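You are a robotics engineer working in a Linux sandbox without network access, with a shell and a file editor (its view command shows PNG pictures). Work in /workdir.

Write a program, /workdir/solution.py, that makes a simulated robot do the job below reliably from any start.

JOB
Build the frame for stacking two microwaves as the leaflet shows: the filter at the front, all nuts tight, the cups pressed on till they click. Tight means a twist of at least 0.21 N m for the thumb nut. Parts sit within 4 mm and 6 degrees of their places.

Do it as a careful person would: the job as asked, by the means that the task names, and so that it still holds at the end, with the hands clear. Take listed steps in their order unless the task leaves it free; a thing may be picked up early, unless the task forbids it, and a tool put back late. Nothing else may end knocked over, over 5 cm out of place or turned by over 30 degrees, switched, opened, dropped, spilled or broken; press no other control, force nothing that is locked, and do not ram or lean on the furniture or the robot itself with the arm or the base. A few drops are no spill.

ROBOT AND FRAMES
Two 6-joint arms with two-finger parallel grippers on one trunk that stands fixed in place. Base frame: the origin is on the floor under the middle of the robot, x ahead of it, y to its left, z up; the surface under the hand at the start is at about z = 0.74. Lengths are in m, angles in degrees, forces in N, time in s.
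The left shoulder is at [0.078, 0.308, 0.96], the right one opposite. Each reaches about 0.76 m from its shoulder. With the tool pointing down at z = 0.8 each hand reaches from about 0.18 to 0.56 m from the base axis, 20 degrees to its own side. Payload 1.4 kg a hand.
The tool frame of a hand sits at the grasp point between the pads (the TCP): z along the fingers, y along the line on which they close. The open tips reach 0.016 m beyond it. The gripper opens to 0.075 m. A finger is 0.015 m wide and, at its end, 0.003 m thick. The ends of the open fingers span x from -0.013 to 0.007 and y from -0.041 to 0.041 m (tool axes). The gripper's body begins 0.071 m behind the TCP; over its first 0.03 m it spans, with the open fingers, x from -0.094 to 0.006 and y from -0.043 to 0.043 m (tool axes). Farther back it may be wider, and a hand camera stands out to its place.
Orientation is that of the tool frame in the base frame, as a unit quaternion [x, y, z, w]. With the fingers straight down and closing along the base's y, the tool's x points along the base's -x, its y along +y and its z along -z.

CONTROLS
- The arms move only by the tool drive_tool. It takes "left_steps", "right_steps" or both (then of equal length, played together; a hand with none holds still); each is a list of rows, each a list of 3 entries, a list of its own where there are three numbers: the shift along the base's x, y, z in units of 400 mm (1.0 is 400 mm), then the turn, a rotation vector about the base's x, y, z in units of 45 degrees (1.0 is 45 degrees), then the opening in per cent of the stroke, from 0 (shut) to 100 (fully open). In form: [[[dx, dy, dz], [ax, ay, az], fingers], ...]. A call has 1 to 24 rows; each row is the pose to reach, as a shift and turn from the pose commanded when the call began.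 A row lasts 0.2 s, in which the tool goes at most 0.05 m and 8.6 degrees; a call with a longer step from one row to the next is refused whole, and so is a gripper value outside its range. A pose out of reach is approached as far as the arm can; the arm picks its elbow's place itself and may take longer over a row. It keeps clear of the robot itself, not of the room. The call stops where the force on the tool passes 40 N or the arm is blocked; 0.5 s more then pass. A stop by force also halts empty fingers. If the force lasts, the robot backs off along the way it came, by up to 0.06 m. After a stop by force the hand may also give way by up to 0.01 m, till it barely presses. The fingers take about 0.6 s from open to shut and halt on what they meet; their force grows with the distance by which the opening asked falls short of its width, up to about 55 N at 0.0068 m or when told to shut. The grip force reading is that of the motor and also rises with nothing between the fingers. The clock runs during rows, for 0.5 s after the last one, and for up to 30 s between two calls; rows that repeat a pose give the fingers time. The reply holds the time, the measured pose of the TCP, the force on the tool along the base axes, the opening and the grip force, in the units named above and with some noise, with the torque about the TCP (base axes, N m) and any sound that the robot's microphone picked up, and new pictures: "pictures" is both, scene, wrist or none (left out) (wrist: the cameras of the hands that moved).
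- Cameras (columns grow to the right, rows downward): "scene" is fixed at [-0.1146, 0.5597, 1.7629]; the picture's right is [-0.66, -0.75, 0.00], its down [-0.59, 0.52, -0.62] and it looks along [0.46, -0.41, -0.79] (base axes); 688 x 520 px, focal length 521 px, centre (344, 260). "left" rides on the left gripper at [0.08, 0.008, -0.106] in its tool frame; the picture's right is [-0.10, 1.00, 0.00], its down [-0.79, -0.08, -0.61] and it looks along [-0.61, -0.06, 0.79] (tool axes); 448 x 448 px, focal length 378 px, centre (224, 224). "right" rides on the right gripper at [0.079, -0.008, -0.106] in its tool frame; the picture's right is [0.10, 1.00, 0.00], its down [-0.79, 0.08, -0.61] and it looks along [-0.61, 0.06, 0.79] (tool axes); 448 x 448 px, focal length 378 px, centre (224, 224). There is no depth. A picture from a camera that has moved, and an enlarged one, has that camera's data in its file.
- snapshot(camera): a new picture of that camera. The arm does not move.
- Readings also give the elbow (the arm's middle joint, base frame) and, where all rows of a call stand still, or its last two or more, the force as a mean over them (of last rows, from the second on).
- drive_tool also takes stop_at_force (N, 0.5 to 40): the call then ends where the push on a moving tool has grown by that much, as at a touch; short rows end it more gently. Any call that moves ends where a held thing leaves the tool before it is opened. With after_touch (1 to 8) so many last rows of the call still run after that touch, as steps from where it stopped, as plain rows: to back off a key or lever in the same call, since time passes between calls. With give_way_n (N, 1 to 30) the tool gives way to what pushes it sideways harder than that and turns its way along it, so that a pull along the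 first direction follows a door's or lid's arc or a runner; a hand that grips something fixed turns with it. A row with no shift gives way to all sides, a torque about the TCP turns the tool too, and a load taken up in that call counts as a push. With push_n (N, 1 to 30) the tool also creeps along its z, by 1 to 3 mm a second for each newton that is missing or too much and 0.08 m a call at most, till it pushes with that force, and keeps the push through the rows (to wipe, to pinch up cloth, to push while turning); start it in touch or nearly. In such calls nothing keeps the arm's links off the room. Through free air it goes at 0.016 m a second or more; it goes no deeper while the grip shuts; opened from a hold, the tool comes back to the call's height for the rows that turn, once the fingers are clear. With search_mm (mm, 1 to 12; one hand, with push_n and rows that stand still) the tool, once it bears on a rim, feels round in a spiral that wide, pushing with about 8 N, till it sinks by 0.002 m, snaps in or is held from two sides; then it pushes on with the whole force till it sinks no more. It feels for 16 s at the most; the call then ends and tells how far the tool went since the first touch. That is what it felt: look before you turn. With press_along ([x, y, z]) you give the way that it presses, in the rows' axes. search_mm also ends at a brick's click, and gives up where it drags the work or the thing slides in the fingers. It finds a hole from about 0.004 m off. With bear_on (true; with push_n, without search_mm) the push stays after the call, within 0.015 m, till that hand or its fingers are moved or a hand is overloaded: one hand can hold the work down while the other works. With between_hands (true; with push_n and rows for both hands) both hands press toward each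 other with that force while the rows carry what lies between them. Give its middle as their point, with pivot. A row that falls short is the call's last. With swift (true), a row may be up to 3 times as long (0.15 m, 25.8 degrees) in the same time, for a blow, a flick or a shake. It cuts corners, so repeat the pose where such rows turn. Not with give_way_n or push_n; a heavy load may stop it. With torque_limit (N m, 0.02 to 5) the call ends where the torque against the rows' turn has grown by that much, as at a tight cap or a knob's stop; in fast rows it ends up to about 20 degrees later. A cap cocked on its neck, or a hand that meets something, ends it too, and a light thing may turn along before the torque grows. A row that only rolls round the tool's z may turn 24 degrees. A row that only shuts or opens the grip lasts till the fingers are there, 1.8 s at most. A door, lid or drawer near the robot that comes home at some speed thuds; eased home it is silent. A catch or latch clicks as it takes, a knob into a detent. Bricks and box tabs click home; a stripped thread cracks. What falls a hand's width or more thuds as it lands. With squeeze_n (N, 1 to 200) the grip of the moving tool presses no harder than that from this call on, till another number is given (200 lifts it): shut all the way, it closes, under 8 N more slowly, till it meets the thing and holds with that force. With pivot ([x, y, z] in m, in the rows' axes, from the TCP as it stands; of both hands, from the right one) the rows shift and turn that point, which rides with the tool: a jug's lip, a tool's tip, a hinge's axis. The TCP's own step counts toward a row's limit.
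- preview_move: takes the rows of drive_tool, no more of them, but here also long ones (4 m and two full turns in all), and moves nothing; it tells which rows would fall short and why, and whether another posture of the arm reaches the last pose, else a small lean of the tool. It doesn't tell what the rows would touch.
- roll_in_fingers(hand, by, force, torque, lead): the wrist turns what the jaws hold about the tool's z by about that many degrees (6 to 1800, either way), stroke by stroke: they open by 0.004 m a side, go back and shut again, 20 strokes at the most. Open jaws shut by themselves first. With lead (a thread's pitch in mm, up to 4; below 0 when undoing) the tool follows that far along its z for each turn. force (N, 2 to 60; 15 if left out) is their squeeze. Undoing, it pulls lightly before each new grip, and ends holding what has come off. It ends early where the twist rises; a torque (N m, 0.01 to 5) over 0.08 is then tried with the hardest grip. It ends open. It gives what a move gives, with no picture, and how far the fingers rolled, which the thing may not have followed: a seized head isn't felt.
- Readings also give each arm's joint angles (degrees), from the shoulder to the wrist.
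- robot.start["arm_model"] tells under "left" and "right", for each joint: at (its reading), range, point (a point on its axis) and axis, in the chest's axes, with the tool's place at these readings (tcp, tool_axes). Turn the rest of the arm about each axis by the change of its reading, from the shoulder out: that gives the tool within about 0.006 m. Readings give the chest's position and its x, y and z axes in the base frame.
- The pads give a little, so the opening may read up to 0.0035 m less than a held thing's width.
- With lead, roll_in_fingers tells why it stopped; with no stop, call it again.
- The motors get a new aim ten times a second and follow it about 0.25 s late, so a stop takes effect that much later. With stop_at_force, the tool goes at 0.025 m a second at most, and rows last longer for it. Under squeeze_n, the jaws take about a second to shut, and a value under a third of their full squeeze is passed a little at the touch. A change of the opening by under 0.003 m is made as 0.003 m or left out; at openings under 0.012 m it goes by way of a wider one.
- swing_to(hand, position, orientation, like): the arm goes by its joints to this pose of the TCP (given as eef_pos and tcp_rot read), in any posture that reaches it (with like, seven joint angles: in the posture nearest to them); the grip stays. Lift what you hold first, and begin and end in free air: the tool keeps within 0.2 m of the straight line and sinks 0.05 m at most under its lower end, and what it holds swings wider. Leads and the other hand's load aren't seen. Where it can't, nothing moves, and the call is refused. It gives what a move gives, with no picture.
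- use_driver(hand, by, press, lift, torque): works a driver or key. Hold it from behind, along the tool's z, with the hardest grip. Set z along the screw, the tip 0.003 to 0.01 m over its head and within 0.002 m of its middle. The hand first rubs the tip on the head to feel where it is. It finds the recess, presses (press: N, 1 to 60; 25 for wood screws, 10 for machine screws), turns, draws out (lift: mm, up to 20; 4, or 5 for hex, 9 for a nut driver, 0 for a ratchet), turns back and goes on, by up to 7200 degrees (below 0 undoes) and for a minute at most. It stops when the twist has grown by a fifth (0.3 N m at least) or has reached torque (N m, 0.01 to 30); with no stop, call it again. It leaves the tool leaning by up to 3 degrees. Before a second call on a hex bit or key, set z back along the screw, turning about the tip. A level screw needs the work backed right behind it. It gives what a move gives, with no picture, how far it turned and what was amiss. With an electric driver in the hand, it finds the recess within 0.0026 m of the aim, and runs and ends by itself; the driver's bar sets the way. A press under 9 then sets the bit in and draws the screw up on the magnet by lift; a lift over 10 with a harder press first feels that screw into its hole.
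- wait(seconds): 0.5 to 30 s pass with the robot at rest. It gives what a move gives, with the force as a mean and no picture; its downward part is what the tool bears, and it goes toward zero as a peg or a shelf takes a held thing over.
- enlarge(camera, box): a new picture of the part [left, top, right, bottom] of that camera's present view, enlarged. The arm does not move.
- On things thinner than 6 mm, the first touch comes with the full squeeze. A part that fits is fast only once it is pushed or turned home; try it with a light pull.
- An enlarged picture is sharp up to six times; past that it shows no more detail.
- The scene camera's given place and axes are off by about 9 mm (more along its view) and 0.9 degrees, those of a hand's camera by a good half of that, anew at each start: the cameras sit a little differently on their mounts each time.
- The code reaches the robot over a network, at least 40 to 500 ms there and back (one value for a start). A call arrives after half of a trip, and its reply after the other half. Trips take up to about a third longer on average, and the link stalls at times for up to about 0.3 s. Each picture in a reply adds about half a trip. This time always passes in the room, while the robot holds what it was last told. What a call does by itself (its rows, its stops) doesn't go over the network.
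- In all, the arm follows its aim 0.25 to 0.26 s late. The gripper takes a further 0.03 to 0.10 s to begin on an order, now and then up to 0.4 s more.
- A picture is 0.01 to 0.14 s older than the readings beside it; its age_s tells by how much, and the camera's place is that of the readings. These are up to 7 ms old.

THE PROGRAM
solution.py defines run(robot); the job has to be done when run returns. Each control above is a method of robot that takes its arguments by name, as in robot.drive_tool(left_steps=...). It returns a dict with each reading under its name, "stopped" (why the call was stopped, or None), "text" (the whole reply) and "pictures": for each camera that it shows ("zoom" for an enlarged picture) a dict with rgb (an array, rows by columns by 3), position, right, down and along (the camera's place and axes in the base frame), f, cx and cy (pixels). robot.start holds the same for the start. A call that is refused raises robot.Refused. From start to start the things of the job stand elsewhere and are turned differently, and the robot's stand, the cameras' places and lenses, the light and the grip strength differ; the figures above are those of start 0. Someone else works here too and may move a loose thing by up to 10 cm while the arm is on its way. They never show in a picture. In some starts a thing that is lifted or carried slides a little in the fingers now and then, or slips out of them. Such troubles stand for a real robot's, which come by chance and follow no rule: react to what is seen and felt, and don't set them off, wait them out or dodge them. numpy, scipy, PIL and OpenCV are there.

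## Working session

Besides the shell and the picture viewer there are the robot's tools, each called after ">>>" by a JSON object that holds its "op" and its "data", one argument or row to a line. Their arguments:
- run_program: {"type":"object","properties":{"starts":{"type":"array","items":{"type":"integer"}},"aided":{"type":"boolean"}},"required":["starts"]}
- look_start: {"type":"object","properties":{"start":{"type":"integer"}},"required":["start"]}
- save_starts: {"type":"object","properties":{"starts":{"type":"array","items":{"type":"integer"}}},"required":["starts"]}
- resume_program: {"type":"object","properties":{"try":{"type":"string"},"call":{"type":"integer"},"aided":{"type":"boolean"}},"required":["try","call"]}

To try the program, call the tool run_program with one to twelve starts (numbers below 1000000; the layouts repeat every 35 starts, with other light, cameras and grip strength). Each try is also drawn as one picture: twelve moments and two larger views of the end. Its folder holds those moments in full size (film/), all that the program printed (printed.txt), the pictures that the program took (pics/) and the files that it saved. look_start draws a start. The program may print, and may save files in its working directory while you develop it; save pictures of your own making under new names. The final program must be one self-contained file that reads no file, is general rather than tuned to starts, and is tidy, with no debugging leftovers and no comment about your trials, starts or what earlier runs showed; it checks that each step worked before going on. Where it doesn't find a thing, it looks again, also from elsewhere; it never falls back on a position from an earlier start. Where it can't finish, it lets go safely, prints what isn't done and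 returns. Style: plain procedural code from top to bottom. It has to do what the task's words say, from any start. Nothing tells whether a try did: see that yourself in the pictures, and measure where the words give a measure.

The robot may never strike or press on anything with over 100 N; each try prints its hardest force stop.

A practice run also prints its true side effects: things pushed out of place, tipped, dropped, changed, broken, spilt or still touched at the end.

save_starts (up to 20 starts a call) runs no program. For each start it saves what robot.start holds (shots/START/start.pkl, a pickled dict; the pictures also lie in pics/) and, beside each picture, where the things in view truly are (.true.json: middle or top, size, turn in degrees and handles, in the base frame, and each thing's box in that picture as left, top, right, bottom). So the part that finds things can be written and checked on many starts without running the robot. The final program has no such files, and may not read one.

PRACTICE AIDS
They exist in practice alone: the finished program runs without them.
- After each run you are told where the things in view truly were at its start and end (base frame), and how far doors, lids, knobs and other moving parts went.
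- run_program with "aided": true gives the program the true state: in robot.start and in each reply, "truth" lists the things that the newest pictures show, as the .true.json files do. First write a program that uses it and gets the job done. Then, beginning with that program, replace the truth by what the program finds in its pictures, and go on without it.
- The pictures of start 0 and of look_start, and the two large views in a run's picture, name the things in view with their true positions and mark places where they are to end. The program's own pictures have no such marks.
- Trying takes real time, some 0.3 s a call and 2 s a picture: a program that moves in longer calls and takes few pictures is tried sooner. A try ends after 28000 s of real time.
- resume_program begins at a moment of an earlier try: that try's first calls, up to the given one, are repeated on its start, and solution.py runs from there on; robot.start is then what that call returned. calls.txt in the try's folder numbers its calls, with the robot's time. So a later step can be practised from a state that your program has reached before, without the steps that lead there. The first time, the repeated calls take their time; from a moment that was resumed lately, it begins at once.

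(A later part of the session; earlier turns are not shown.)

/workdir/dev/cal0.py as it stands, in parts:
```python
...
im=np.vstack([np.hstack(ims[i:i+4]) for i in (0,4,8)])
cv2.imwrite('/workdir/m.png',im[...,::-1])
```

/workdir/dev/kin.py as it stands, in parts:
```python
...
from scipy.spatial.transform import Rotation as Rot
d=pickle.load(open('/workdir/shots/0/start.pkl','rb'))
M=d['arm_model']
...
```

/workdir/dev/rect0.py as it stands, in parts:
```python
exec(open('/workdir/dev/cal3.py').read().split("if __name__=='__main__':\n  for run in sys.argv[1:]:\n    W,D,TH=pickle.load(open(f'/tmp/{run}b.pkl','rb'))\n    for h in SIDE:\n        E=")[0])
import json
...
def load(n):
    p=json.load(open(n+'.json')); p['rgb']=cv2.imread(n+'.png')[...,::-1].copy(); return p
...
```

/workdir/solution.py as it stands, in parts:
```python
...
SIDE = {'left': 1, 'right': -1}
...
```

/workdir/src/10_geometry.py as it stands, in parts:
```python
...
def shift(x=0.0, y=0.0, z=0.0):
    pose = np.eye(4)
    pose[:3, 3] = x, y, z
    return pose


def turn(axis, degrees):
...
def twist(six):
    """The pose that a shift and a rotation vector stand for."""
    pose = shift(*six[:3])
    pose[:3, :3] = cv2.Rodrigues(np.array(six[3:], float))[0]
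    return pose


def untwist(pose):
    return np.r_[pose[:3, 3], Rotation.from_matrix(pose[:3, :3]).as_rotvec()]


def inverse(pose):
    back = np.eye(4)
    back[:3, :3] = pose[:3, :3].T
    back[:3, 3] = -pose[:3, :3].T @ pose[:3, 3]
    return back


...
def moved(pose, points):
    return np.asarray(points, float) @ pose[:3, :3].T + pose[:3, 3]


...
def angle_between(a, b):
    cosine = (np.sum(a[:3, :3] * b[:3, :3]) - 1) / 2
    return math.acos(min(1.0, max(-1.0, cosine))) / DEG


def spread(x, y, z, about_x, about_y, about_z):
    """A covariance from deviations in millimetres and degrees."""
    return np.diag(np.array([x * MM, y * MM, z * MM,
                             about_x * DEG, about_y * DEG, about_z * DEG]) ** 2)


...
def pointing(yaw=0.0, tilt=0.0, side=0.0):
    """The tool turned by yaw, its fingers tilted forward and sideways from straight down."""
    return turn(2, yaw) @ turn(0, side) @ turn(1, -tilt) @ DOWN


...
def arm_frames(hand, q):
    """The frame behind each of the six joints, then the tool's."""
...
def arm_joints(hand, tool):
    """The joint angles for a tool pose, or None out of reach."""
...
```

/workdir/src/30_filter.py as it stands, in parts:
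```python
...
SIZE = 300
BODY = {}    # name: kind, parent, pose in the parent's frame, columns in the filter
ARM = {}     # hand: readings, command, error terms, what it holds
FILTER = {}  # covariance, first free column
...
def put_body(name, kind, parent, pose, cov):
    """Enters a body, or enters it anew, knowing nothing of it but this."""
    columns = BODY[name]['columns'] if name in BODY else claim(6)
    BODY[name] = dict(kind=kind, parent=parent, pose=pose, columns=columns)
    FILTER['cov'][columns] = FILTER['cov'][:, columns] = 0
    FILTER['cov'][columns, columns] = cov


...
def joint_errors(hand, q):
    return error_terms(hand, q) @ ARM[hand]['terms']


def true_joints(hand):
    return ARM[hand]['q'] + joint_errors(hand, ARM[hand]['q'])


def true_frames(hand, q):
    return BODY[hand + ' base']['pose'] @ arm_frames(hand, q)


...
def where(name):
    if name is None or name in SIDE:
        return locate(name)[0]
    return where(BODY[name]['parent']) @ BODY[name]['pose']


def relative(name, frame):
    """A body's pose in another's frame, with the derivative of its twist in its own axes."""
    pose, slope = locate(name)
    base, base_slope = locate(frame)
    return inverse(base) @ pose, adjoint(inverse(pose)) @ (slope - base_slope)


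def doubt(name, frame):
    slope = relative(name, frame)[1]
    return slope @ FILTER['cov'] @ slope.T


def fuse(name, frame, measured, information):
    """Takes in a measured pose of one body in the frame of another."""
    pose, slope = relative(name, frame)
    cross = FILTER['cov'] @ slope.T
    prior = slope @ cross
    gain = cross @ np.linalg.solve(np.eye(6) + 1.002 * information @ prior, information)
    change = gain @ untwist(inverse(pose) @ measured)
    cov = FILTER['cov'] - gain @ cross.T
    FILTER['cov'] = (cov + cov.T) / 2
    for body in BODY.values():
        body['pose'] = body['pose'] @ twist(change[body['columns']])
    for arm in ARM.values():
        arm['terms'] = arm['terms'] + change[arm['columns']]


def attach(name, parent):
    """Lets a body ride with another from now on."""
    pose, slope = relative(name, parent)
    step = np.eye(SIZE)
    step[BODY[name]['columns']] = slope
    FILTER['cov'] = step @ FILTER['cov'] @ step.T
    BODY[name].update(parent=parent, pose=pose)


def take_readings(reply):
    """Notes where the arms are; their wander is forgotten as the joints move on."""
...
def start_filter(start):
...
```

```bash
cd /workdir
python3 - <<'EOF'
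import re
p='/workdir/src/30_filter.py'; s=open(p).read()
old=s[s.index("def fuse("):s.index("def attach(")]
new='''def fuse(name, frame, information, pull):
    """Takes in a measurement, in information form, of one body's pose in another's frame."""
    slope = relative(name, frame)[1]
    cross = FILTER['cov'] @ slope.T
    gain = cross @ np.linalg.inv(np.eye(6) + 1.002 * information @ slope @ cross)
    change = gain @ pull
    cov = FILTER['cov'] - gain @ information @ cross.T
    FILTER['cov'] = (cov + cov.T) / 2
    for body in BODY.values():
        body['pose'] = body['pose'] @ twist(change[body['columns']])
    for arm in ARM.values():
        arm['terms'] = arm['terms'] + change[arm['columns']]


def assume(name, frame, pose, cov):
    """Takes in that a body has about this pose in another's frame."""
    information = np.linalg.inv(cov)
    fuse(name, frame, information, information @ untwist(inverse(relative(name, frame)[0]) @ pose))


'''
open(p,'w').write(s.replace(old,new))
EOF
cat > src/20_shapes.py <<'EOF'
# ---------------------------------------------------------------- shapes, in millimetres

def block(x, y, z):
    return np.array([(a, b, c) for a in x for b in y for c in z], float)


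def ring(x, y, z, radius, count=48):
    angles = np.linspace(0, 2 * math.pi, count + 1)
    return np.c_[x + radius * np.cos(angles), y + radius * np.sin(angles), np.full(count + 1, z)]


def drum(x, y, z, radius):
    return np.vstack([ring(x, y, end, radius, 12)[:-1] for end in z])


def outline(corners):
    return [np.array([a, b], float) for a, b in zip(corners, list(corners[1:]) + [corners[0]])]


def rectangle(x, y, z):
    return outline([(x[0], y[0], z), (x[1], y[0], z), (x[1], y[1], z), (x[0], y[1], z)])


def uprights(corners, z):
    return [np.array([(x, y, z[0]), (x, y, z[1])], float) for x, y in corners]


def block_edges(x, y, z):
    return rectangle(x, y, z[0]) + rectangle(x, y, z[1]) + uprights([(a, b) for a in x for b in y], z)


def hull_planes(points):
    """Rows (normal, offset) that are negative inside the points' hull, in metres."""
    return np.unique(np.round(ConvexHull(np.asarray(points) * MM).equations, 6), axis=0)


def filling(corners, step):
    """Balls (x, y, z, radius) that roughly fill the box round some corners, in metres."""
    low, high = corners.min(axis=0), corners.max(axis=0)
    radius = min((high - low).min() / 2, step / 2)
    axes = [np.linspace(a + radius, b - radius, int(math.ceil((b - a - 2 * radius) / step)) + 1)
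            for a, b in zip(low, high)]
    return np.array([(*centre, radius) for centre in block(*axes)]) * MM


def shape(solids, edges=(), rounds=(), mass=0.0):
    """Convex solids for hiding and touching, sampled edges, and upright cylinders for their outlines."""
    points, tangents, groups = [np.zeros((0, 3))], [np.zeros((0, 3))], []
    for group, line in enumerate(edges):
        for a, b in zip(line[:-1], line[1:]):
            length = np.linalg.norm(b - a)
            count = int(math.ceil(length / (0.7 if length < 60 else 1.5)))
            points.append(a + (b - a) * (np.arange(count)[:, None] + 0.5) / count)
            tangents.append(np.tile((b - a) / length, (count, 1)))
            groups += [group] * count
    corners = np.vstack(solids)
    return dict(points=np.vstack(points) * MM, tangents=np.vstack(tangents), groups=np.array(groups, int),
                rounds=np.array(rounds, float) * MM, solids=[hull_planes(solid) for solid in solids],
                corners=corners * MM, size=np.ptp(corners, axis=0).max() * MM, mass=mass,
                balls=np.vstack([filling(solid, 12) for solid in solids]))


STUDS = [(x, y) for x in (-130, 130) for y in (-230, 230)]


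def plate_shape():
    solids = [block((-160, 160), (-260, 260), (0, 3))]
    edges = rectangle((-160, 160), (-260, 260), 3) + rectangle((-110, -70), (-70, 70), 3.2)
    for x, y in STUDS:
        boss = (x - 9.5, x + 9.5), (y - 9.5, y + 9.5), (3, 11)
        solids += [block(*boss), drum(x, y, (3, 83), 4)]
        edges += [ring(x, y, 83, 3.5, 16)]
    return shape(solids, edges, [(x, y, 14, 81, 4) for x, y in STUDS])


def pillar_shape():
    edges = []
    for quarter in range(4):
        face = []
        for z in (-25, 25):
            face += [np.array(pair, float) for pair in (
                [(20, -20, z), (20, -3.3, z)], [(20, 3.3, z), (20, 20, z)], [(10.4, -10.4, z), (10.4, 10.4, z)])]
        face += uprights([(20, 20)], (-25, 25)) + uprights([(20, -2), (20, 2)], (-21, 21))
        edges += [moved(turn(2, 90 * quarter), line) for line in face]
    return shape([block((-20, 20), (-20, 20), (-25, 25))], edges, mass=0.05)


def panel_shape(length, mass):
    sides = (-length / 2, length / 2), (-1.5, 1.5), (-24, 24)
    return shape([block(*sides)], block_edges(*sides), mass=mass)


def rail_shape():
    sides = (-204.5, 232.5), (-22.5, 22.5), (-5, 5)
    edges = block_edges(*sides) + rectangle((213.5, 220.5), (-10.25, 10.25), 5)
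    edges += [ring(x, 0, 5, 4.9, 24) for x in (-130, 130)] + [ring(x, 0, 12, 4.75, 24) for x in (-180, 180)]
    return shape([block(*sides)] + [drum(x, 0, (5, 12), 4.75) for x in (-180, 180)], edges, mass=0.2)


def nut_shape():
    edges = [ring(0, 0, z, radius) for z in (-7.25, 7.25) for radius in (14.2, 4.25)]
    return shape([drum(0, 0, (-7.25, 7.25), 14.2)], edges, [(0, 0, -7, 7, 14.4)], mass=0.02)


def cup_shape():
    edges = [ring(0, 0, -9, 20), ring(0, 0, 9, 20), ring(0, 0, 9, 15)]
    return shape([drum(0, 0, (-9, 9), 20)], edges, [(0, 0, -9, 9, 20)], mass=0.02)


def stop_shape():
    body, tongue = ((-7, 7), (-18, 18), (-15.5, 24.5)), ((-2.75, 2.75), (-9.5, 9.5), (-24.5, -15.5))
    return shape([block(*body), block(*tongue)], block_edges(*body) + block_edges(*tongue), mass=0.02)


SHAPE = {
    'plate': plate_shape(), 'pillar': pillar_shape(), 'rail': rail_shape(),
    'short vent': panel_shape(230, 0.04), 'long vent': panel_shape(430, 0.07), 'filter': panel_shape(430, 0.07),
    'nut': nut_shape(), 'cup': cup_shape(), 'stop': stop_shape(),
}

# A finger's cross-sections in the tool frame: z, x from, x to, thickness.
FINGER = np.array([(16, -7, 5, 3), (0, -20, 5, 6), (-22, -40, 4, 11), (-38, -60, 3, 19), (-57, -97, 2, 27)], float)
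FINGER_SOLIDS = {s: [hull_planes(np.vstack([block((a, b), (0, s * thick), (z,)) for z, a, b, thick in FINGER[i:i + 2]]))
                     for i in range(len(FINGER) - 1)] for s in (1, -1)}
TOOL_BLOCKS = [block((-97, 2), (-46, 46), (-85, -57)), block((-75, -13), (-31, 31), (-200, -85)),
               block((-142, -75), (-31, 31), (-215, -140)), block((70, 101), (-20, 20), (-135, -106)),
               block((-15, 75), (-16, 16), (-160, -128))]
LINK_BLOCKS = {1: block((-40, 40), (-45, 45), (-35, 300)), 2: block((-35, 280), (-42, 42), (-30, 98)),
               3: block((-35, 35), (-35, 35), (-100, 30))}
ROBOT_BLOCKS = [block((-400, 158), (-440, 440), (845, 895)), block((-60, 60), (-80, 80), (895, 1400))] + [
    block((10, 110), (y - 50, y + 50), (895, 1000)) for y in (-300, 300)]


def finger_balls():
    balls = []
    for z in (14.5, 10, 5, 0, -6, -13, -21, -30, -40, -50):
        a, b, thick = (np.interp(-z, -FINGER[:, 0], FINGER[:, i]) for i in (1, 2, 3))
        for x in np.linspace(a + thick / 2, b - thick / 2, int((b - a) / max(thick, 5)) + 1):
            balls.append((x, thick / 2, z, thick / 2))
    return np.array(balls) * MM


FINGER_BALLS = finger_balls()
TOOL_BALLS = np.vstack([filling(corners, 26) for corners in TOOL_BLOCKS])
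LINK_BALLS = {link: filling(corners, 80) for link, corners in LINK_BLOCKS.items()}
TOOL_SOLIDS = [hull_planes(corners) for corners in TOOL_BLOCKS]
LINK_SOLIDS = {link: hull_planes(corners) for link, corners in LINK_BLOCKS.items()}
ROBOT_SOLIDS = [hull_planes(corners) for corners in ROBOT_BLOCKS]
TABLE_SOLID = hull_planes(block((100, 1200), (-1000, 1000), (600, 740)))


def placed(planes, pose, grow=0.0):
    planes = planes @ inverse(pose)
    planes[:, 3] -= grow
    return planes


def arm_solids(hand, grow=0.0):
    frames = true_frames(hand, true_joints(hand))
    solids = [placed(planes, frames[link], grow) for link, planes in LINK_SOLIDS.items()]
    solids += [placed(planes, frames[6], grow) for planes in TOOL_SOLIDS]
    for s, pieces in FINGER_SOLIDS.items():
        solids += [placed(planes, frames[6] @ shift(y=s * ARM[hand]['opening'] / 2), grow) for planes in pieces]
    return solids


def body_solids(name, grow=0.0):
    pose = where(name)
    return [placed(planes, pose, grow) for planes in SHAPE[BODY[name]['kind']]['solids']]


def things():
    return [name for name, body in BODY.items() if body['kind']]


def bundle(solids):
    """All planes in one array, with the row at which each solid begins."""
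    return np.vstack(solids), np.cumsum([0] + [len(planes) for planes in solids[:-1]])


EOF
cat > src/40_vision.py <<'EOF'
# ---------------------------------------------------------------- fitting edges to pictures

def make_view(picture, camera):
    red, green, blue = np.moveaxis(picture['rgb'].astype(np.float32), 2, 0)
    return dict(camera=camera, rgb=picture['rgb'], f=picture['f'], centre=np.array([picture['cx'], picture['cy']]),
                size=np.array(picture['rgb'].shape[1::-1]),
                tones=np.dstack([(red + green + blue) / 3, (red - blue) * 0.6, (red + blue - 2 * green) * 0.35]))


def project(view, points):
    """Pixels of points given in the camera's frame."""
    return points[..., :2] / np.maximum(points[..., 2:], MM) * view['f'] + view['centre']


def in_picture(view, points, border=4):
    pixels = project(view, points)
    return (points[..., 2] > 0.02) & np.all((pixels > border) & (pixels < view['size'] - border), axis=-1)


def hidden(eye, points, solids, slack=0.0):
    """Which points have a solid between them and the eye, more than the slack before them."""
    planes, starts = bundle(solids)
    near = planes[:, :3] @ eye + planes[:, 3]
    far = points @ planes[:, :3].T + planes[:, 3]
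    cut = near / (near - far + 1e-12)
    enter = np.maximum.reduceat(np.where(near > 0, np.where(far > 0, 2, cut), -1), starts, axis=1)
    leave = np.minimum.reduceat(np.where((near <= 0) & (far > 0), cut, 1), starts, axis=1)
    before = 1 - slack / np.linalg.norm(points - eye, axis=1, keepdims=True)
    return np.any((enter > 0) & (enter < np.minimum(leave, before)), axis=1)


def in_sight(view, points, name=None):
    """Which points of the room nothing known hides from the camera, the named body apart."""
    eye = where(view['camera'])[:3, 3]
    robot = ROBOT_SOLIDS + arm_solids('left', 1.5 * MM) + arm_solids('right', 1.5 * MM)
    seen = ~hidden(eye, points, robot)
    others = [planes for other in things() if other != name for planes in body_solids(other)]
    return seen & ~hidden(eye, points, others, 4 * MM) if others else seen


def edge_samples(view, name, pose, spacing):
    """Visible points on a body's edges, with tangents and edge numbers; pose is in the camera's frame."""
    form = SHAPE[BODY[name]['kind']]
    eye = inverse(pose)[:3, 3]
    points, tangents, groups = [form['points']], [form['tangents']], [form['groups']]
    for number, (x, y, low, high, radius) in enumerate(form['rounds']):
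        distance = math.hypot(eye[0] - x, eye[1] - y)
        heights = np.arange(low + 0.5 * MM, high, 0.7 * MM)
        for side in (0, 1) if distance > radius * 1.2 else ():
            angle = math.atan2(eye[1] - y, eye[0] - x) + (2 * side - 1) * math.acos(radius / distance)
            points.append(block([x + radius * math.cos(angle)], [y + radius * math.sin(angle)], heights))
            tangents.append(np.tile((0, 0, 1.0), (len(heights), 1)))
            groups.append(np.full(len(heights), 500 + 2 * number + side))
    points, tangents, groups = np.vstack(points), np.vstack(tangents), np.concatenate(groups)
    keep = np.flatnonzero(in_picture(view, moved(pose, points)))
    if len(keep) > 1:
        steps = np.linalg.norm(np.diff(project(view, moved(pose, points[keep])), axis=0), axis=1)
        walked = np.cumsum(np.where(np.diff(keep) == 1, np.minimum(steps, spacing), 0))
        keep = keep[1:][np.diff(walked // spacing, prepend=0) > 0]
    keep = keep[~hidden(eye, points[keep], [placed(planes, np.eye(4), -0.3 * MM) for planes in form['solids']])]
    keep = keep[in_sight(view, moved(where(view['camera']) @ pose, points[keep]), name)]
    return points[keep], tangents[keep], groups[keep]


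def edge_geometry(view, pose, points, tangents):
    """Pixels, their edge normals, and how the pixels move along those with the body's twist and scale."""
    seen = moved(pose, points)
    pixels = project(view, seen)
    along = project(view, moved(pose, points + tangents * 1e-4)) - pixels
    normals = np.c_[along[:, 1], -along[:, 0]] / (np.linalg.norm(along, axis=1, keepdims=True) + 1e-12)
    rate = np.c_[normals, -np.sum(normals * seen[:, :2], axis=1) / seen[:, 2]] * view['f'] / seen[:, 2:]
    rate = rate @ pose[:3, :3]
    return pixels, normals, np.c_[rate, np.cross(points, rate), np.sum(rate * points, axis=1)]


def nearest_edges(view, pixels, normals, reach):
    """How far along each normal the picture's edge lies, and how strong it is."""
    offsets = np.arange(-reach - 3, reach + 4)
    along = np.c_[-normals[:, 1], normals[:, 0]]
    grid = (pixels[:, None, None] - 0.5 + normals[:, None, None] * offsets[:, None]
            + along[:, None, None] * np.array([-1.5, -0.5, 0.5, 1.5])[:, None, None])
    grid = grid.reshape(len(pixels), -1, 2).astype(np.float32)
    strips = cv2.remap(view['tones'], grid, None, cv2.INTER_LINEAR, borderMode=cv2.BORDER_REPLICATE)
    strips = strips.reshape(len(pixels), 4, len(offsets), 3).mean(axis=1)
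    slopes = np.linalg.norm(gaussian_filter1d(strips, 0.8, axis=1, order=1), axis=2)
    before, middle, after = slopes[:, 2:-4], slopes[:, 3:-3], slopes[:, 4:-2]
    peaks = middle * (middle >= before) * (middle >= after)
    best = np.argmax(peaks / (peaks + 4) * np.exp(-0.5 * (offsets[3:-3] / (0.7 * reach)) ** 2), axis=1)
    a, b, c = (values[np.arange(len(best)), best] for values in (before, middle, after))
    fine = np.clip(0.5 * (a - c) / np.minimum(a - 2 * b + c, -1e-6), -0.6, 0.6)
    return best - reach + fine, peaks[np.arange(len(best)), best]


def edge_distances(view):
    """For twelve directions, each pixel's distance from an edge whose normal has that direction."""
    if 'distances' not in view:
        smooth = cv2.GaussianBlur(view['tones'], (0, 0), 1.0)
        dx, dy = cv2.Sobel(smooth, cv2.CV_32F, 1, 0), cv2.Sobel(smooth, cv2.CV_32F, 0, 1)
        edges = cv2.Canny(dx.astype(np.int16), dy.astype(np.int16), 12, 22, L2gradient=True) > 0
        angle = np.arctan2(2 * (dx * dy).sum(axis=2), (dx * dx - dy * dy).sum(axis=2)) / 2 / math.pi * 12
        view['distances'] = np.array([
            cv2.distanceTransform(np.uint8(~edges | (np.abs((angle - k + 6) % 12 - 6) > 1.1)), cv2.DIST_L2, 3)
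            for k in range(12)])
    return view['distances']


def edge_scores(view, pose, points, normals, twists, width):
    """The share of the points that lie on edges, for each of many twists of the body."""
    turned = pose[:3, :3] @ Rotation.from_rotvec(twists[:, 3:]).as_matrix()
    seen = points @ turned.transpose(0, 2, 1) + moved(pose, twists[:, :3])[:, None]
    pixels = project(view, seen)
    column, row = np.moveaxis(np.clip(pixels, 0, view['size'] - 1).astype(int), 2, 0)
    direction = np.round(np.arctan2(normals[:, 1], normals[:, 0]) / math.pi * 12).astype(int) % 12
    scores = 1 / (1 + (edge_distances(view)[direction, row, column] / width) ** 2)
    return np.where(in_picture(view, seen, 0), scores, 0.3).mean(axis=1)


def search_edges(view, name, pose, cov):
    """The best pose within a covariance of this one, by a narrowing random search."""
    points, tangents, _ = edge_samples(view, name, pose, 4)
    if len(points) < 12:
        return pose
    pick = RANDOM.permutation(len(points))[:160]
    points = points[pick]
    _, normals, rates = edge_geometry(view, pose, points, tangents[pick])
    pixel_metric = rates[:, :6].T @ rates[:, :6] / len(points)
    width = math.sqrt(np.trace(pixel_metric @ cov))
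    if width < 1.0:
        return pose
    prior = np.linalg.inv(cov)
    best, step = np.zeros((1, 6)), cov * 1.5
    while True:
        twists = best[RANDOM.integers(len(best), size=1200)] + RANDOM.normal(size=(1200, 6)) @ np.linalg.cholesky(step).T
        twists = np.vstack([best, twists])
        scores = edge_scores(view, pose, points, normals, twists, max(1.2, width / 3))
        scores -= 0.003 * np.sum((twists @ prior) * twists, axis=1)
        best = twists[np.argsort(-scores)[:30]]
        if width < 1.2:
            return pose @ twist(best[0])
        width *= 0.55
        step = np.linalg.inv(2 * prior + 4 * pixel_metric / width ** 2)


def fit_edges(view, name, pose, expected, cov):
    """Refines a pose in the camera's frame; gives it with the picture's information and its support."""
    prior = np.linalg.inv(cov)
    size = SHAPE[BODY[name]['kind']]['size']
    points, tangents, groups = edge_samples(view, name, pose, 4)
    if len(points) < 12:
        return None
    member = groups[:, None] == np.unique(groups)
    for reach, tolerance in ((4, 1.5), (3, 1.0), (2, 0.7)):
        pixels, normals, rates = edge_geometry(view, pose, points, tangents)
        gaps, strength = nearest_edges(view, pixels, normals, reach)
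        bias = 0.2 ** 2 + (0.1 * MM * view['f'] / np.linalg.norm(moved(pose, points), axis=1).mean()) ** 2
        offset = untwist(inverse(expected) @ pose)
        step = np.zeros(6)
        for _ in range(3):
            left = gaps - rates[:, :6] @ step
            weights = (strength > 1.2) / (0.25 ** 2 + (1.5 / (strength + 1e-3)) ** 2) / (1 + (left / tolerance) ** 2) ** 2
            table = np.c_[rates, gaps]
            shared = (member * weights[:, None]).T @ table
            normal = (table.T * weights) @ table - (shared.T / (1 / bias + weights @ member)) @ shared
            normal -= np.outer(normal[:, 6], normal[6]) / (normal[6, 6] + (size / (0.3 * MM)) ** 2)
            information, pull = normal[:6, :6], normal[:6, 7] + normal[:6, :6] @ offset
            step = np.linalg.solve(information + prior, pull) - offset
        pose = pose @ twist(step)
    left = gaps - rates[:, :6] @ step
    good = (strength > 1.5) & (np.abs(left) < 0.8 + math.sqrt(bias))
    blur = np.linalg.inv(np.eye(6) + information @ spread(0.08, 0.08, 0.08, *[0.15 * MM / size / DEG] * 3))
    offset = offset + step
    return dict(pose=pose, information=blur @ information, pull=blur @ pull, support=good.mean(), count=len(good),
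                surprise=math.sqrt(offset @ prior @ offset),
                dbg=(pixels + normals * gaps[:, None], good, points, groups, left, strength, normals))  #dbg


def match(view, name, guesses=(), around=None):
    """Fits a body where it is expected, or else around each of some guesses at its pose in the room."""
    camera = where(view['camera'])
    expected = inverse(camera) @ where(name)
    cov = doubt(name, view['camera']) + spread(0.05, 0.05, 0.05, 0.02, 0.02, 0.02)
    starts = [search_edges(view, name, inverse(camera) @ guess, around) for guess in guesses]
    starts = starts or [expected, search_edges(view, name, expected, cov)]
    fits = [fit_edges(view, name, pose, expected, cov) for i, pose in enumerate(starts) if i == 0 or pose is not expected]
    return max(filter(None, fits), key=lambda fit: fit['support'] - 0.002 * fit['surprise'] ** 2, default=None)


def sight(view, name, guesses=(), around=None, support=0.5):
    """Measures a body in a picture: True if it is found, False if not, None if it is out of view."""
    fit = match(view, name, guesses, around)
    found = fit and bool(fit['support'] >= support and fit['surprise'] < 6)
    dbg_sight(view, name, fit, found)  #dbg
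    if found:
        fuse(name, view['camera'], fit['information'], fit['pull'])
    return found


def colour_mask(view, colour):
    red, green, blue = np.moveaxis(cv2.GaussianBlur(view['rgb'].astype(np.float32), (0, 0), 0.8) + 4, 2, 0)
    return {'red': (red > 2.1 * green) & (red > 2.1 * blue) & (green < 1.35 * blue) & (red > 50),
            'blue': (blue > 1.7 * red) & (blue > 1.3 * green) & (blue > 35),
            'orange': (red > 2.3 * blue) & (green > 1.6 * blue) & (red > 50),
            'black': np.maximum(red, np.maximum(green, blue)) < 62}[colour]


def on_level(view, pixels, height):
    """The points of a level plane that some pixels show."""
    camera = where(view['camera'])
    pixels = np.atleast_2d(pixels)
    rays = np.c_[(pixels - view['centre']) / view['f'], np.ones(len(pixels))] @ camera[:3, :3].T
    return camera[:3, 3] + rays * (height - camera[2, 3]) / np.minimum(rays[:, 2:], -1e-3)


EOF
cat > src/50_motion.py <<'EOF'
# ---------------------------------------------------------------- moving the arms

def call(robot, control, **arguments):
    reply = getattr(robot, control)(**arguments)
    if 'left_eef_pos' in reply:
        take_readings(reply)
    dbg_call(control, arguments, reply)  #dbg
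    return reply


def snapshot(robot, camera):
    """A picture with fresh readings, taken at rest."""
    call(robot, 'wait', seconds=0.5)
    return make_view(call(robot, 'snapshot', camera=camera)['pictures'][camera], camera + ' camera')


def send(robot, poses, hold=0, **options):
    """Plays commanded tool poses, given for one hand or both, with each hand's present grip."""
    poses = {hand: list(path) + [path[-1]] * hold for hand, path in poses.items()}
    for first in range(0, len(next(iter(poses.values()))), 24):
        steps = {}
        for hand, path in poses.items():
            arm, before = ARM[hand], ARM[hand]['command']
            steps[hand + '_steps'] = [[((pose[:3, 3] - before[:3, 3]) / 0.4).tolist(),
                                       (untwist(pose @ inverse(before))[3:] / (45 * DEG)).tolist(), arm['grip']]
                                      for pose in path[first:first + 24]]
            arm['command'] = path[first:first + 24][-1]
        reply = call(robot, 'drive_tool', pictures='none', **steps, **options)
        if reply['stopped']:
            break
    return reply


def solve(hand, tool):
    """True joint angles for a tool pose in the room, or None."""
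    return arm_joints(hand, inverse(BODY[hand + ' base']['pose']) @ tool)


def as_read(hand, q):
    return q - joint_errors(hand, q - ARM[hand]['terms'][:6])


def joint_room(hand, q):
    """Degrees left to the nearest joint limit."""
    if q is None:
        return -99.0
    q = q - ARM[hand]['terms'][:6]
    return min((q - LOW).min(), (HIGH - q).min())


def obstacles(hand, ignore=()):
    solids = [TABLE_SOLID] + ROBOT_SOLIDS + arm_solids(OTHER[hand])
    for name in things():
        if name not in ignore and BODY[name]['parent'] != hand:
            solids += body_solids(name)
    return bundle(solids)


def tool_balls(opening, load=None):
    """Balls that fill the gripper, and the load (kind, pose in the tool frame) if there is one."""
    finger = FINGER_BALLS + (0, opening / 2, 0, 0)
    racks = [(x, s * (opening / 2 + 0.015), -0.066, 0.012) for x in (-0.085, -0.05, -0.012) for s in (1, -1)]
    balls = [finger, finger * (1, -1, 1, 1), racks, TOOL_BALLS]
    if load:
        own = SHAPE[load[0]]['balls']
        balls.append(np.c_[moved(load[1], own[:, :3]), own[:, 3]])
    return np.vstack(balls)


def load_of(hand):
    held = ARM[hand]['held']
    return held and (BODY[held]['kind'], BODY[held]['pose'])


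def gap(scene, centres, radii):
    planes, starts = scene
    depths = np.maximum.reduceat(planes[:, :3] @ centres.T + planes[:, 3:], starts, axis=0)
    return (depths.min(axis=0) - radii).min()


def clearance(hand, q, scene, balls):
    frames = true_frames(hand, q)
    parts = [(frames[6], balls), (frames[2], LINK_BALLS[2]), (frames[3], LINK_BALLS[3])]
    return gap(scene, np.vstack([moved(frame, own[:, :3]) for frame, own in parts]),
               np.concatenate([own[:, 3] for _, own in parts]))


def travel(a, b):
    """Roughly how far some part of the arm goes between two postures, in metres."""
    return np.linalg.norm((b - a) * (0.5, 0.5, 0.4, 0.28, 0.22, 0.15)) * DEG


def plan(hand, goal, margin=0.025):
    """Postures by way of which the arm gets to the goal with room to spare, or None."""
    scene, balls = obstacles(hand), tool_balls(ARM[hand]['opening'], load_of(hand))
    start = true_joints(hand)
    ends = [(q, clearance(hand, q, scene, balls) - MM) for q in (start, goal)]

    def free(a, b):
        for share in RANDOM.permutation(np.linspace(0, 1, int(travel(a, b) / 0.015) + 2)):
            q = a + (b - a) * share
            if clearance(hand, q, scene, balls) < min([margin] + [room + 0.1 * travel(q, end) for end, room in ends]):
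                return False
        return True

    if free(start, goal):
        return [goal]
    for scatter in (6, 12, 20, 35):
        ways = []
        for _ in range(60):
            offset = (RANDOM.normal(size=6) * (0.5, 0.7, 0.7, 1, 0.5, 0.5) - (0, 0.7, 0.3, 0, 0, 0)) * scatter
            shares = RANDOM.uniform(0, 1, 1) if RANDOM.random() < 0.4 else RANDOM.uniform(0, 0.2, 2) * (1, -1) + (0, 1)
            ways.append([start] + [np.clip(start + (goal - start) * share + offset, LOW + 5, HIGH - 5)
                                   for share in shares] + [goal])
        for way in sorted(ways, key=lambda way: sum(map(travel, way[:-1], way[1:]))):
            if all(map(free, way[:-1], way[1:])):
                return way[1:]
    return None


def rows_to(hand, before, after, pace):
    """Commanded poses from one commanded posture to another, at a share of the top speed."""
    count = 1
    while True:
        poses = [arm_frames(hand, before + (after - before) * i / count)[6] for i in range(count + 1)]
        worst = max(max(np.linalg.norm(a[:3, 3] - b[:3, 3]) / 0.048, angle_between(a, b) / 8.3)
                    for a, b in zip(poses[:-1], poses[1:])) / pace
        if worst <= 1:
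            return poses[1:]
        count = int(math.ceil(count * worst))


def follow(robot, hand, postures, pace=1.0, hold=1, **options):
    before, poses = arm_joints(hand, ARM[hand]['command']), []
    for q in postures:
        after = as_read(hand, q)
        poses += rows_to(hand, before, after, pace)
        before = after
    return send(robot, {hand: poses}, hold, **options)


def go(robot, hand, q, pace=1.0):
    way = plan(hand, q)
    if way:
        follow(robot, hand, way, pace)
    return bool(way)


def set_grip(robot, hand, opening, hold=3, **options):
    ARM[hand]['grip'] = float(np.clip(opening / 0.075 * 100, 0, 100))
    return send(robot, {hand: [ARM[hand]['command']]}, hold, **options)


def viewing_pose(hand, target, distance, attitude):
    """The tool pose with this attitude that shows the target above the fingers in the picture."""
    ray = np.array([0, -0.2, 1]) / math.hypot(0.2, 1)
    offset = moved(attitude @ BODY[hand + ' camera']['pose'], ray * distance)
    return shift(*(np.array(target) - offset)) @ attitude


def go_view(robot, hand, target, distance, yaw, tilt, side=0.0):
    """Takes the camera to the reachable view of the target that is most like the one asked for."""
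    scene, balls = obstacles(hand), tool_balls(ARM[hand]['opening'], load_of(hand))
    changes = sorted(block(range(-90, 91, 15), range(-40, 41, 8), (0, -0.15, 0.15, 0.3, 0.6)).tolist(),
                     key=lambda change: (change[0] / 30) ** 2 + (change[1] / 12) ** 2 + (change[2] / 0.15) ** 2)
    for more_yaw, more_tilt, farther in changes:
        q = solve(hand, viewing_pose(hand, target, distance * (1 + farther), pointing(yaw + more_yaw, tilt + more_tilt, side)))
        if joint_room(hand, q) > 4 and clearance(hand, q, scene, balls) > 0.03 and go(robot, hand, q):
            return True
    return False


EOF
cat > dev/harness.py <<'EOF'
# ---- development harness
import os, pickle, time, json, copy, traceback
np.set_printoptions(precision=4, suppress=True, linewidth=220)
DBG = dict(n=0, t=0.0, view=None, views=0, calls=[], t0=time.time(), truth={})
def log(*a):
    with open('log.txt', 'a') as f: print('[%d %.0fs]' % (DBG['n'], DBG['t']), *a, file=f)
def fmt(six): return '(%s | %s)' % (' '.join('%.2f' % v for v in six[:3] / MM), ' '.join('%.2f' % v for v in six[3:] / DEG))
def state():
    n = FILTER['used']
    return copy.deepcopy(dict(BODY=BODY, ARM=ARM, used=n, cov=FILTER['cov'][:n, :n], extra={k: v for k, v in FILTER.items() if k not in ('cov', 'used')}, JOB=globals().get('JOB')))
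def restore(s):
    s = copy.deepcopy(s)
    for t, k in ((BODY, 'BODY'), (ARM, 'ARM')): t.clear(); t.update(s[k])
    FILTER.clear(); FILTER.update(cov=np.zeros((SIZE, SIZE)), used=s['used'], **s['extra']); FILTER['cov'][:s['used'], :s['used']] = s['cov']
    if s.get('JOB') is not None and 'JOB' in globals(): JOB.clear(); JOB.update(s['JOB'])
def dbg_call(control, arguments, reply):
    DBG['n'] += 1; DBG['t'] = reply.get('t', DBG['t'])
    tr = reply.get('truth')
    if tr: DBG['truth'] = tr
    if 'left_eef_pos' in reply:
        rec = dict(n=DBG['n'], t=DBG['t'], control=control, args=arguments, text=reply['text'] if reply['stopped'] or control != 'wait' else '',
                   arms={h: dict(q=a['q'], read=a['read'], command=a['command'], force=a['force'], torque=reply[h + '_wrist_torque'], opening=a['opening'], squeeze=a['squeeze'], held=a['held']) for h, a in ARM.items()})
        with open('calls.pkl', 'ab') as f: pickle.dump(rec, f)
    odd = [l for l in reply['text'].split('\n') if not re_reading(l)]
    if reply.get('stopped') or (odd and control not in ('snapshot', 'enlarge', 'preview_move')): log('  REPLY', control, reply.get('stopped'), odd)
def re_reading(l): return not l.strip() or l.split(':')[0].strip() in ('t', 'chest position', 'chest axes', 'truth') or l.startswith(('left_', 'right_'))
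def dbg_view(view):
    if 'id' not in view:
        view['id'] = '%04d' % DBG['n']; os.makedirs('v', exist_ok=True)
        s = state(); s['cov'] = s['cov'].astype(np.float64)
        pickle.dump(dict(state=s, camera=view['camera'], f=view['f'], centre=view['centre'], png=cv2.imencode('.png', view['rgb'])[1]), open('v/%s.pkl' % view['id'], 'wb'))
def dbg_sight(view, name, fit, found):
    dbg_view(view)
    if not fit: return
    d = untwist(inverse(inverse(where(view['camera'])) @ where(name)) @ fit['pose'])
    log('  see', view['id'], view['camera'][:5], name, 'OK ' if found else 'BAD', 'sup %.2f n %d sur %.1f' % (fit['support'], fit['count'], fit['surprise']), fmt(d))
    with open('v/%s.fit' % view['id'], 'ab') as f: pickle.dump(dict(name=name, kind=BODY[name]['kind'], found=found, **fit), f)
def checkpoint(robot, tag):
    call(robot, 'wait', seconds=0.5); os.makedirs('ck', exist_ok=True)
    pickle.dump(dict(state=state(), n=DBG['n'], t=DBG['t']), open('ck/%04d_%s.pkl' % (DBG['n'], tag.replace(' ', '_')), 'wb')); log('CHECKPOINT', tag, 'real %.0f' % (time.time() - DBG['t0']))
def resumed(robot):
    if robot.start.get('t', 0) < 0.2: return False
    import glob
    for f in sorted(glob.glob('/workdir/runs/*/ck/*.pkl'), reverse=True):
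        if int(os.path.basename(f)[:4]) != int(open('/workdir/dev/resume.txt').read().split()[1]) or open('/workdir/dev/resume.txt').read().split()[0] not in f: continue
        c = pickle.load(open(f, 'rb')); restore(c['state']); DBG['n'] = c['n']; DBG['t'] = c['t']; take_readings(robot.start)
        log('RESUMED', f, c['t'], robot.start['t']); return True
    raise RuntimeError('no checkpoint')
def truths(name, src=None):
    tr = DBG['truth'] if src is None else src
    tr = tr['things'] if isinstance(tr, dict) else tr
    return [t for t in tr if t['name'] == name]
EOF
cat > dev/build.py <<'EOF'
import sys, glob, re
parts = sorted(glob.glob('/workdir/src/*.py'))
src = ''.join(open(p).read() for p in parts)
if sys.argv[1] == 'final':
    src = re.sub(r',\n\s+dbg=\(.*\)\)  #dbg\n', ')\n', src)
    src = ''.join(l for l in src.splitlines(True) if not l.rstrip().endswith('#dbg')).rstrip() + '\n'
else:
    src += open('/workdir/dev/harness.py').read()
    for extra in sys.argv[1:]:
        if extra != 'dev': src += '\n' + open('/workdir/dev/' + extra + '.py').read()
open('/workdir/solution.py', 'w').write(src); compile(src, 'solution.py', 'exec'); print(len(src.splitlines()), 'lines')
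EOF
cat > dev/lib.py <<'EOF'
import glob as _g
exec(''.join(open(p).read() for p in sorted(_g.glob('/workdir/src/*.py'))) + open('/workdir/dev/harness.py').read())
def log(*a): print(*a)
def many(path):
    out = []
    if os.path.exists(path):
        with open(path, 'rb') as f:
            while True:
                try: out.append(pickle.load(f))
                except EOFError: break
    return out
def rundir(r): return _g.glob('/workdir/runs/%s*' % r)[0]
def load_view(run, vid):
    d = pickle.load(open('%s/v/%04d.pkl' % (rundir(run), int(vid)), 'rb')); restore(d['state'])
    v = make_view(dict(rgb=cv2.imdecode(d['png'], 1), f=d['f'], cx=d['centre'][0], cy=d['centre'][1]), d['camera']); v['id'] = '%04d' % int(vid)
    return v
def view_ids(run): return sorted(int(os.path.basename(p)[:4]) for p in _g.glob(rundir(run) + '/v/*.pkl'))
def dots(img, U, col, sc, r=0.6):
    for u in U: cv2.circle(img, tuple(np.round((u * sc - 0.5) * 16).astype(int).tolist()), int(16 * r), col, -1, cv2.LINE_AA, 4)
def overlay(view, fits, sc=1.0):
    img = cv2.resize(np.ascontiguousarray(view['rgb']), None, fx=sc, fy=sc, interpolation=cv2.INTER_CUBIC if sc > 1 else cv2.INTER_AREA)
    for f in fits:
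        U = project(view, moved(f['pose'], f['dbg'][2])); g = f['dbg'][1]
        dots(img, U[g], (0, 255, 0) if f.get('found', True) else (255, 255, 0), sc); dots(img, U[~g], (255, 0, 255), sc)
    cv2.putText(img, view.get('id', ''), (2, 12), 0, 0.45, (255, 255, 0), 1)
    return img
def sheet(imgs, cols, out='/workdir/m.png'):
    h = max(i.shape[0] for i in imgs); w = max(i.shape[1] for i in imgs); cols = min(cols, len(imgs))
    W = np.zeros((h * ((len(imgs) + cols - 1) // cols), w * cols, 3), np.uint8)
    for k, i in enumerate(imgs): W[h * (k // cols):h * (k // cols) + i.shape[0], w * (k % cols):w * (k % cols) + i.shape[1]] = i
    cv2.imwrite(out, W[..., ::-1])
def dbg_sight(view, name, fit, found):
    if fit:
        view.setdefault('fits', []).append(dict(fit, found=found, name=name))
        print('  see', view.get('id'), name, found, 'sup %.2f n %d sur %.1f' % (fit['support'], fit['count'], fit['surprise']), fmt(untwist(inverse(inverse(where(view['camera'])) @ where(name)) @ fit['pose'])))
def dbg_view(view): pass
EOF
cat > dev/show.py <<'EOF'
import sys
exec(open('/workdir/dev/lib.py').read())
run, cols, sc = sys.argv[1], int(sys.argv[2]), float(sys.argv[3]); imgs = []
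for a in sys.argv[4:]:
    ids = [i for i in view_ids(run) if int(a.split('-')[0]) <= i <= int(a.split('-')[-1])]
    for i in ids:
        v = load_view(run, i); imgs.append(overlay(v, many('%s/v/%04d.fit' % (rundir(run), i)), sc))
sheet(imgs, cols)
EOF
cat > dev/e1.py <<'EOF'
PARK = np.array([-35.0, -15, 95, 75, 90, 0])
def find_plate(robot):
    put_body('plate', 'plate', None, shift(0.43, 0, TABLE), spread(80, 80, 0.01, 0.001, 0.001, 10))
    for target in ((0.34, 0.0, TABLE), (0.3, 0.12, TABLE), (0.3, -0.12, TABLE)):
        go_view(robot, 'left', target, 0.36, -50, -10)
        view = snapshot(robot, 'left')
        mask = cv2.morphologyEx(np.uint8(colour_mask(view, 'red')), cv2.MORPH_CLOSE, np.ones((9, 9), np.uint8))
        for contour in cv2.findContours(mask, cv2.RETR_EXTERNAL, cv2.CHAIN_APPROX_NONE)[0]:
            points = on_level(view, contour[:, 0] + 0.5, TABLE + 0.003)
            (x, y), (a, b), angle = cv2.minAreaRect(np.float32(points[:, :2]))
            if a > b: a, b, angle = b, a, angle + 90
            log('label?', x, y, a, b, angle)
            if 0.03 < a < 0.055 and 0.115 < b < 0.17:
                BODY['plate']['pose'] = shift(x, y, TABLE) @ turn(2, (angle + 90) % 180 - 90) @ shift(0.09)
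                if sight(view, 'plate', [where('plate')], spread(8, 8, 12, 2, 2, 2)): return True
    return False
def calibrate(robot, hand):
    s = SIDE[hand]
    for (x, y), distance, yaw, tilt, side in (((-0.09, 0.03), 0.36, -50, -10, 0), ((-0.1, 0.17), 0.27, -10, -20, 0), ((-0.1, 0.15), 0.3, -100, -15, 0), ((0.1, 0.18), 0.3, -50, 0, 0),
            ((0.12, 0.2), 0.28, 15, 15, 0), ((0.1, 0.2), 0.3, -10, 0, 25), ((-0.09, 0.17), 0.27, 45, -10, 0), ((0.0, 0.15), 0.33, -20, 0, -25), ((-0.1, -0.12), 0.33, -75, 20, 0)):
        ok = go_view(robot, hand, moved(where('plate'), (x, s * y, 0.01)), distance, s * yaw, tilt, s * side)
        log('view', ok, true_joints(hand))
        sight(snapshot(robot, hand), 'plate')
    log(hand, ARM[hand]['terms'], fmt(untwist(inverse(ARM[hand]['mount']) @ BODY[hand + ' camera']['pose'])), 'doubt', fmt(np.sqrt(np.diag(doubt(hand, 'plate')))))
    go(robot, hand, PARK)
def run(robot):
    start_filter(robot.start)
    go(robot, 'right', PARK)
    assert find_plate(robot)
    for hand in SIDE: calibrate(robot, hand)
    log('plate', fmt(untwist(where('plate'))), truths('stacking plate', robot.start.get('truth', [])))
    checkpoint(robot, 'cal')
EOF
python3 dev/build.py e1 && python3 - <<'EOF'
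import time; t=time.time()
exec(open('/workdir/dev/lib.py').read()); print(time.time()-t)
start_filter(pickle.load(open('/workdir/shots/0/start.pkl','rb')))
put_body('plate', 'plate', None, shift(0.43, 0, TABLE), spread(80, 80, 0.01, 0.001, 0.001, 10))
sc=obstacles('left'); b=tool_balls(0.075); print(sc[0].shape,b.shape,{k:len(v['balls']) for k,v in SHAPE.items()})
t=time.time()
for i in range(100): c=clearance('left',true_joints('left'),sc,b)
print(c,(time.time()-t)*10,'ms', arm_frames('left',np.array([-35.0, -15, 95, 75, 90, 0]))[6])
EOF
```

```text
968 lines
0.810908317565918
(212, 4) (222, 4) {'plate': 1304, 'pillar': 80, 'rail': 156, 'short vent': 100, 'long vent': 185, 'filter': 185, 'nut': 18, 'cup': 32, 'stop': 30}
0.08148801360802395 0.44943809509277344 ms [[-0.7424 -0.5736  0.3462  0.26  ]
 [-0.5198  0.8192  0.2424  0.4401]
 [-0.4226  0.     -0.9063  1.0803]
 [ 0.      0.      0.      1.    ]]
```

>>> {"op": "run_program", "data": {
  "starts": [0],
  "aided": true
}}

```text
start 0: the program ran to its end; ended at 81 s after 61 calls; force stops 0; side effects: none; picture: runs/011_start0/film.png
truly, at the start (base frame, m): stacking plate middle [0.495, 0.01, 0.781], turned -89.0 degrees; air filter middle [0.263, 0.022, 0.772], turned -94.0 degrees; short vent panel middle [0.488, 0.4, 0.772], turned 0.0 degrees; top rail middle [0.497, 0.325, 0.768], turned -90.0 degrees; rear stop middle [0.444, 0.512, 0.772], turned -13.0 degrees; corner pillar middle [0.485, 0.642, 0.765], turned 26.0 degrees; corner pillar middle [0.642, 0.497, 0.765], turned -77.0 degrees; long vent panel middle [0.706, -0.015, 0.772], turned -93.0 degrees; short vent panel middle [0.506, -0.382, 0.772], turned -2.0 degrees; top rail middle [0.518, -0.307, 0.768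], turned -92.0 degrees; rear stop middle [0.259, -0.616, 0.764], turned -58.0 degrees; corner pillar middle [0.284, -0.382, 0.765], turned 95.0 degrees; corner pillar middle [0.461, -0.655, 0.765], turned 165.0 degrees; thumb nut middle [0.318, 0.565, 0.755], turned -48.0 degrees; foot cup middle [0.502, 0.556, 0.757], turned -90.0 degrees; thumb nut middle [0.394, 0.549, 0.755], turned 10.0 degrees
truly, at the end (base frame, m): stacking plate middle [0.495, 0.01, 0.781], turned -89.0 degrees; air filter middle [0.263, 0.022, 0.772], turned -94.0 degrees; short vent panel middle [0.488, 0.4, 0.772], turned 0.0 degrees; top rail middle [0.497, 0.325, 0.768], turned -90.0 degrees; rear stop middle [0.444, 0.512, 0.772], turned -13.0 degrees; corner pillar middle [0.485, 0.642, 0.765], turned 26.0 degrees; corner pillar middle [0.642, 0.497, 0.765], turned -77.0 degrees; long vent panel middle [0.706, -0.015, 0.772], turned -93.0 degrees; short vent panel middle [0.506, -0.382, 0.772], turned -2.0 degrees; top rail middle [0.518, -0.307, 0.768], turned -92.0 degrees; rear stop middle [0.259, -0.616, 0.764], turned -58.0 degrees; corner pillar middle [0.284, -0.382, 0.765], turned 95.0 degrees; corner pillar middle [0.461, -0.655, 0.765], turned 165.0 degrees; thumb nut middle [0.318, 0.565, 0.755], turned -48.0 degrees; foot cup middle [0.502, 0.556, 0.757], turned -90.0 degrees; thumb nut middle [0.394, 0.549, 0.755], turned 10.0 degrees
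```

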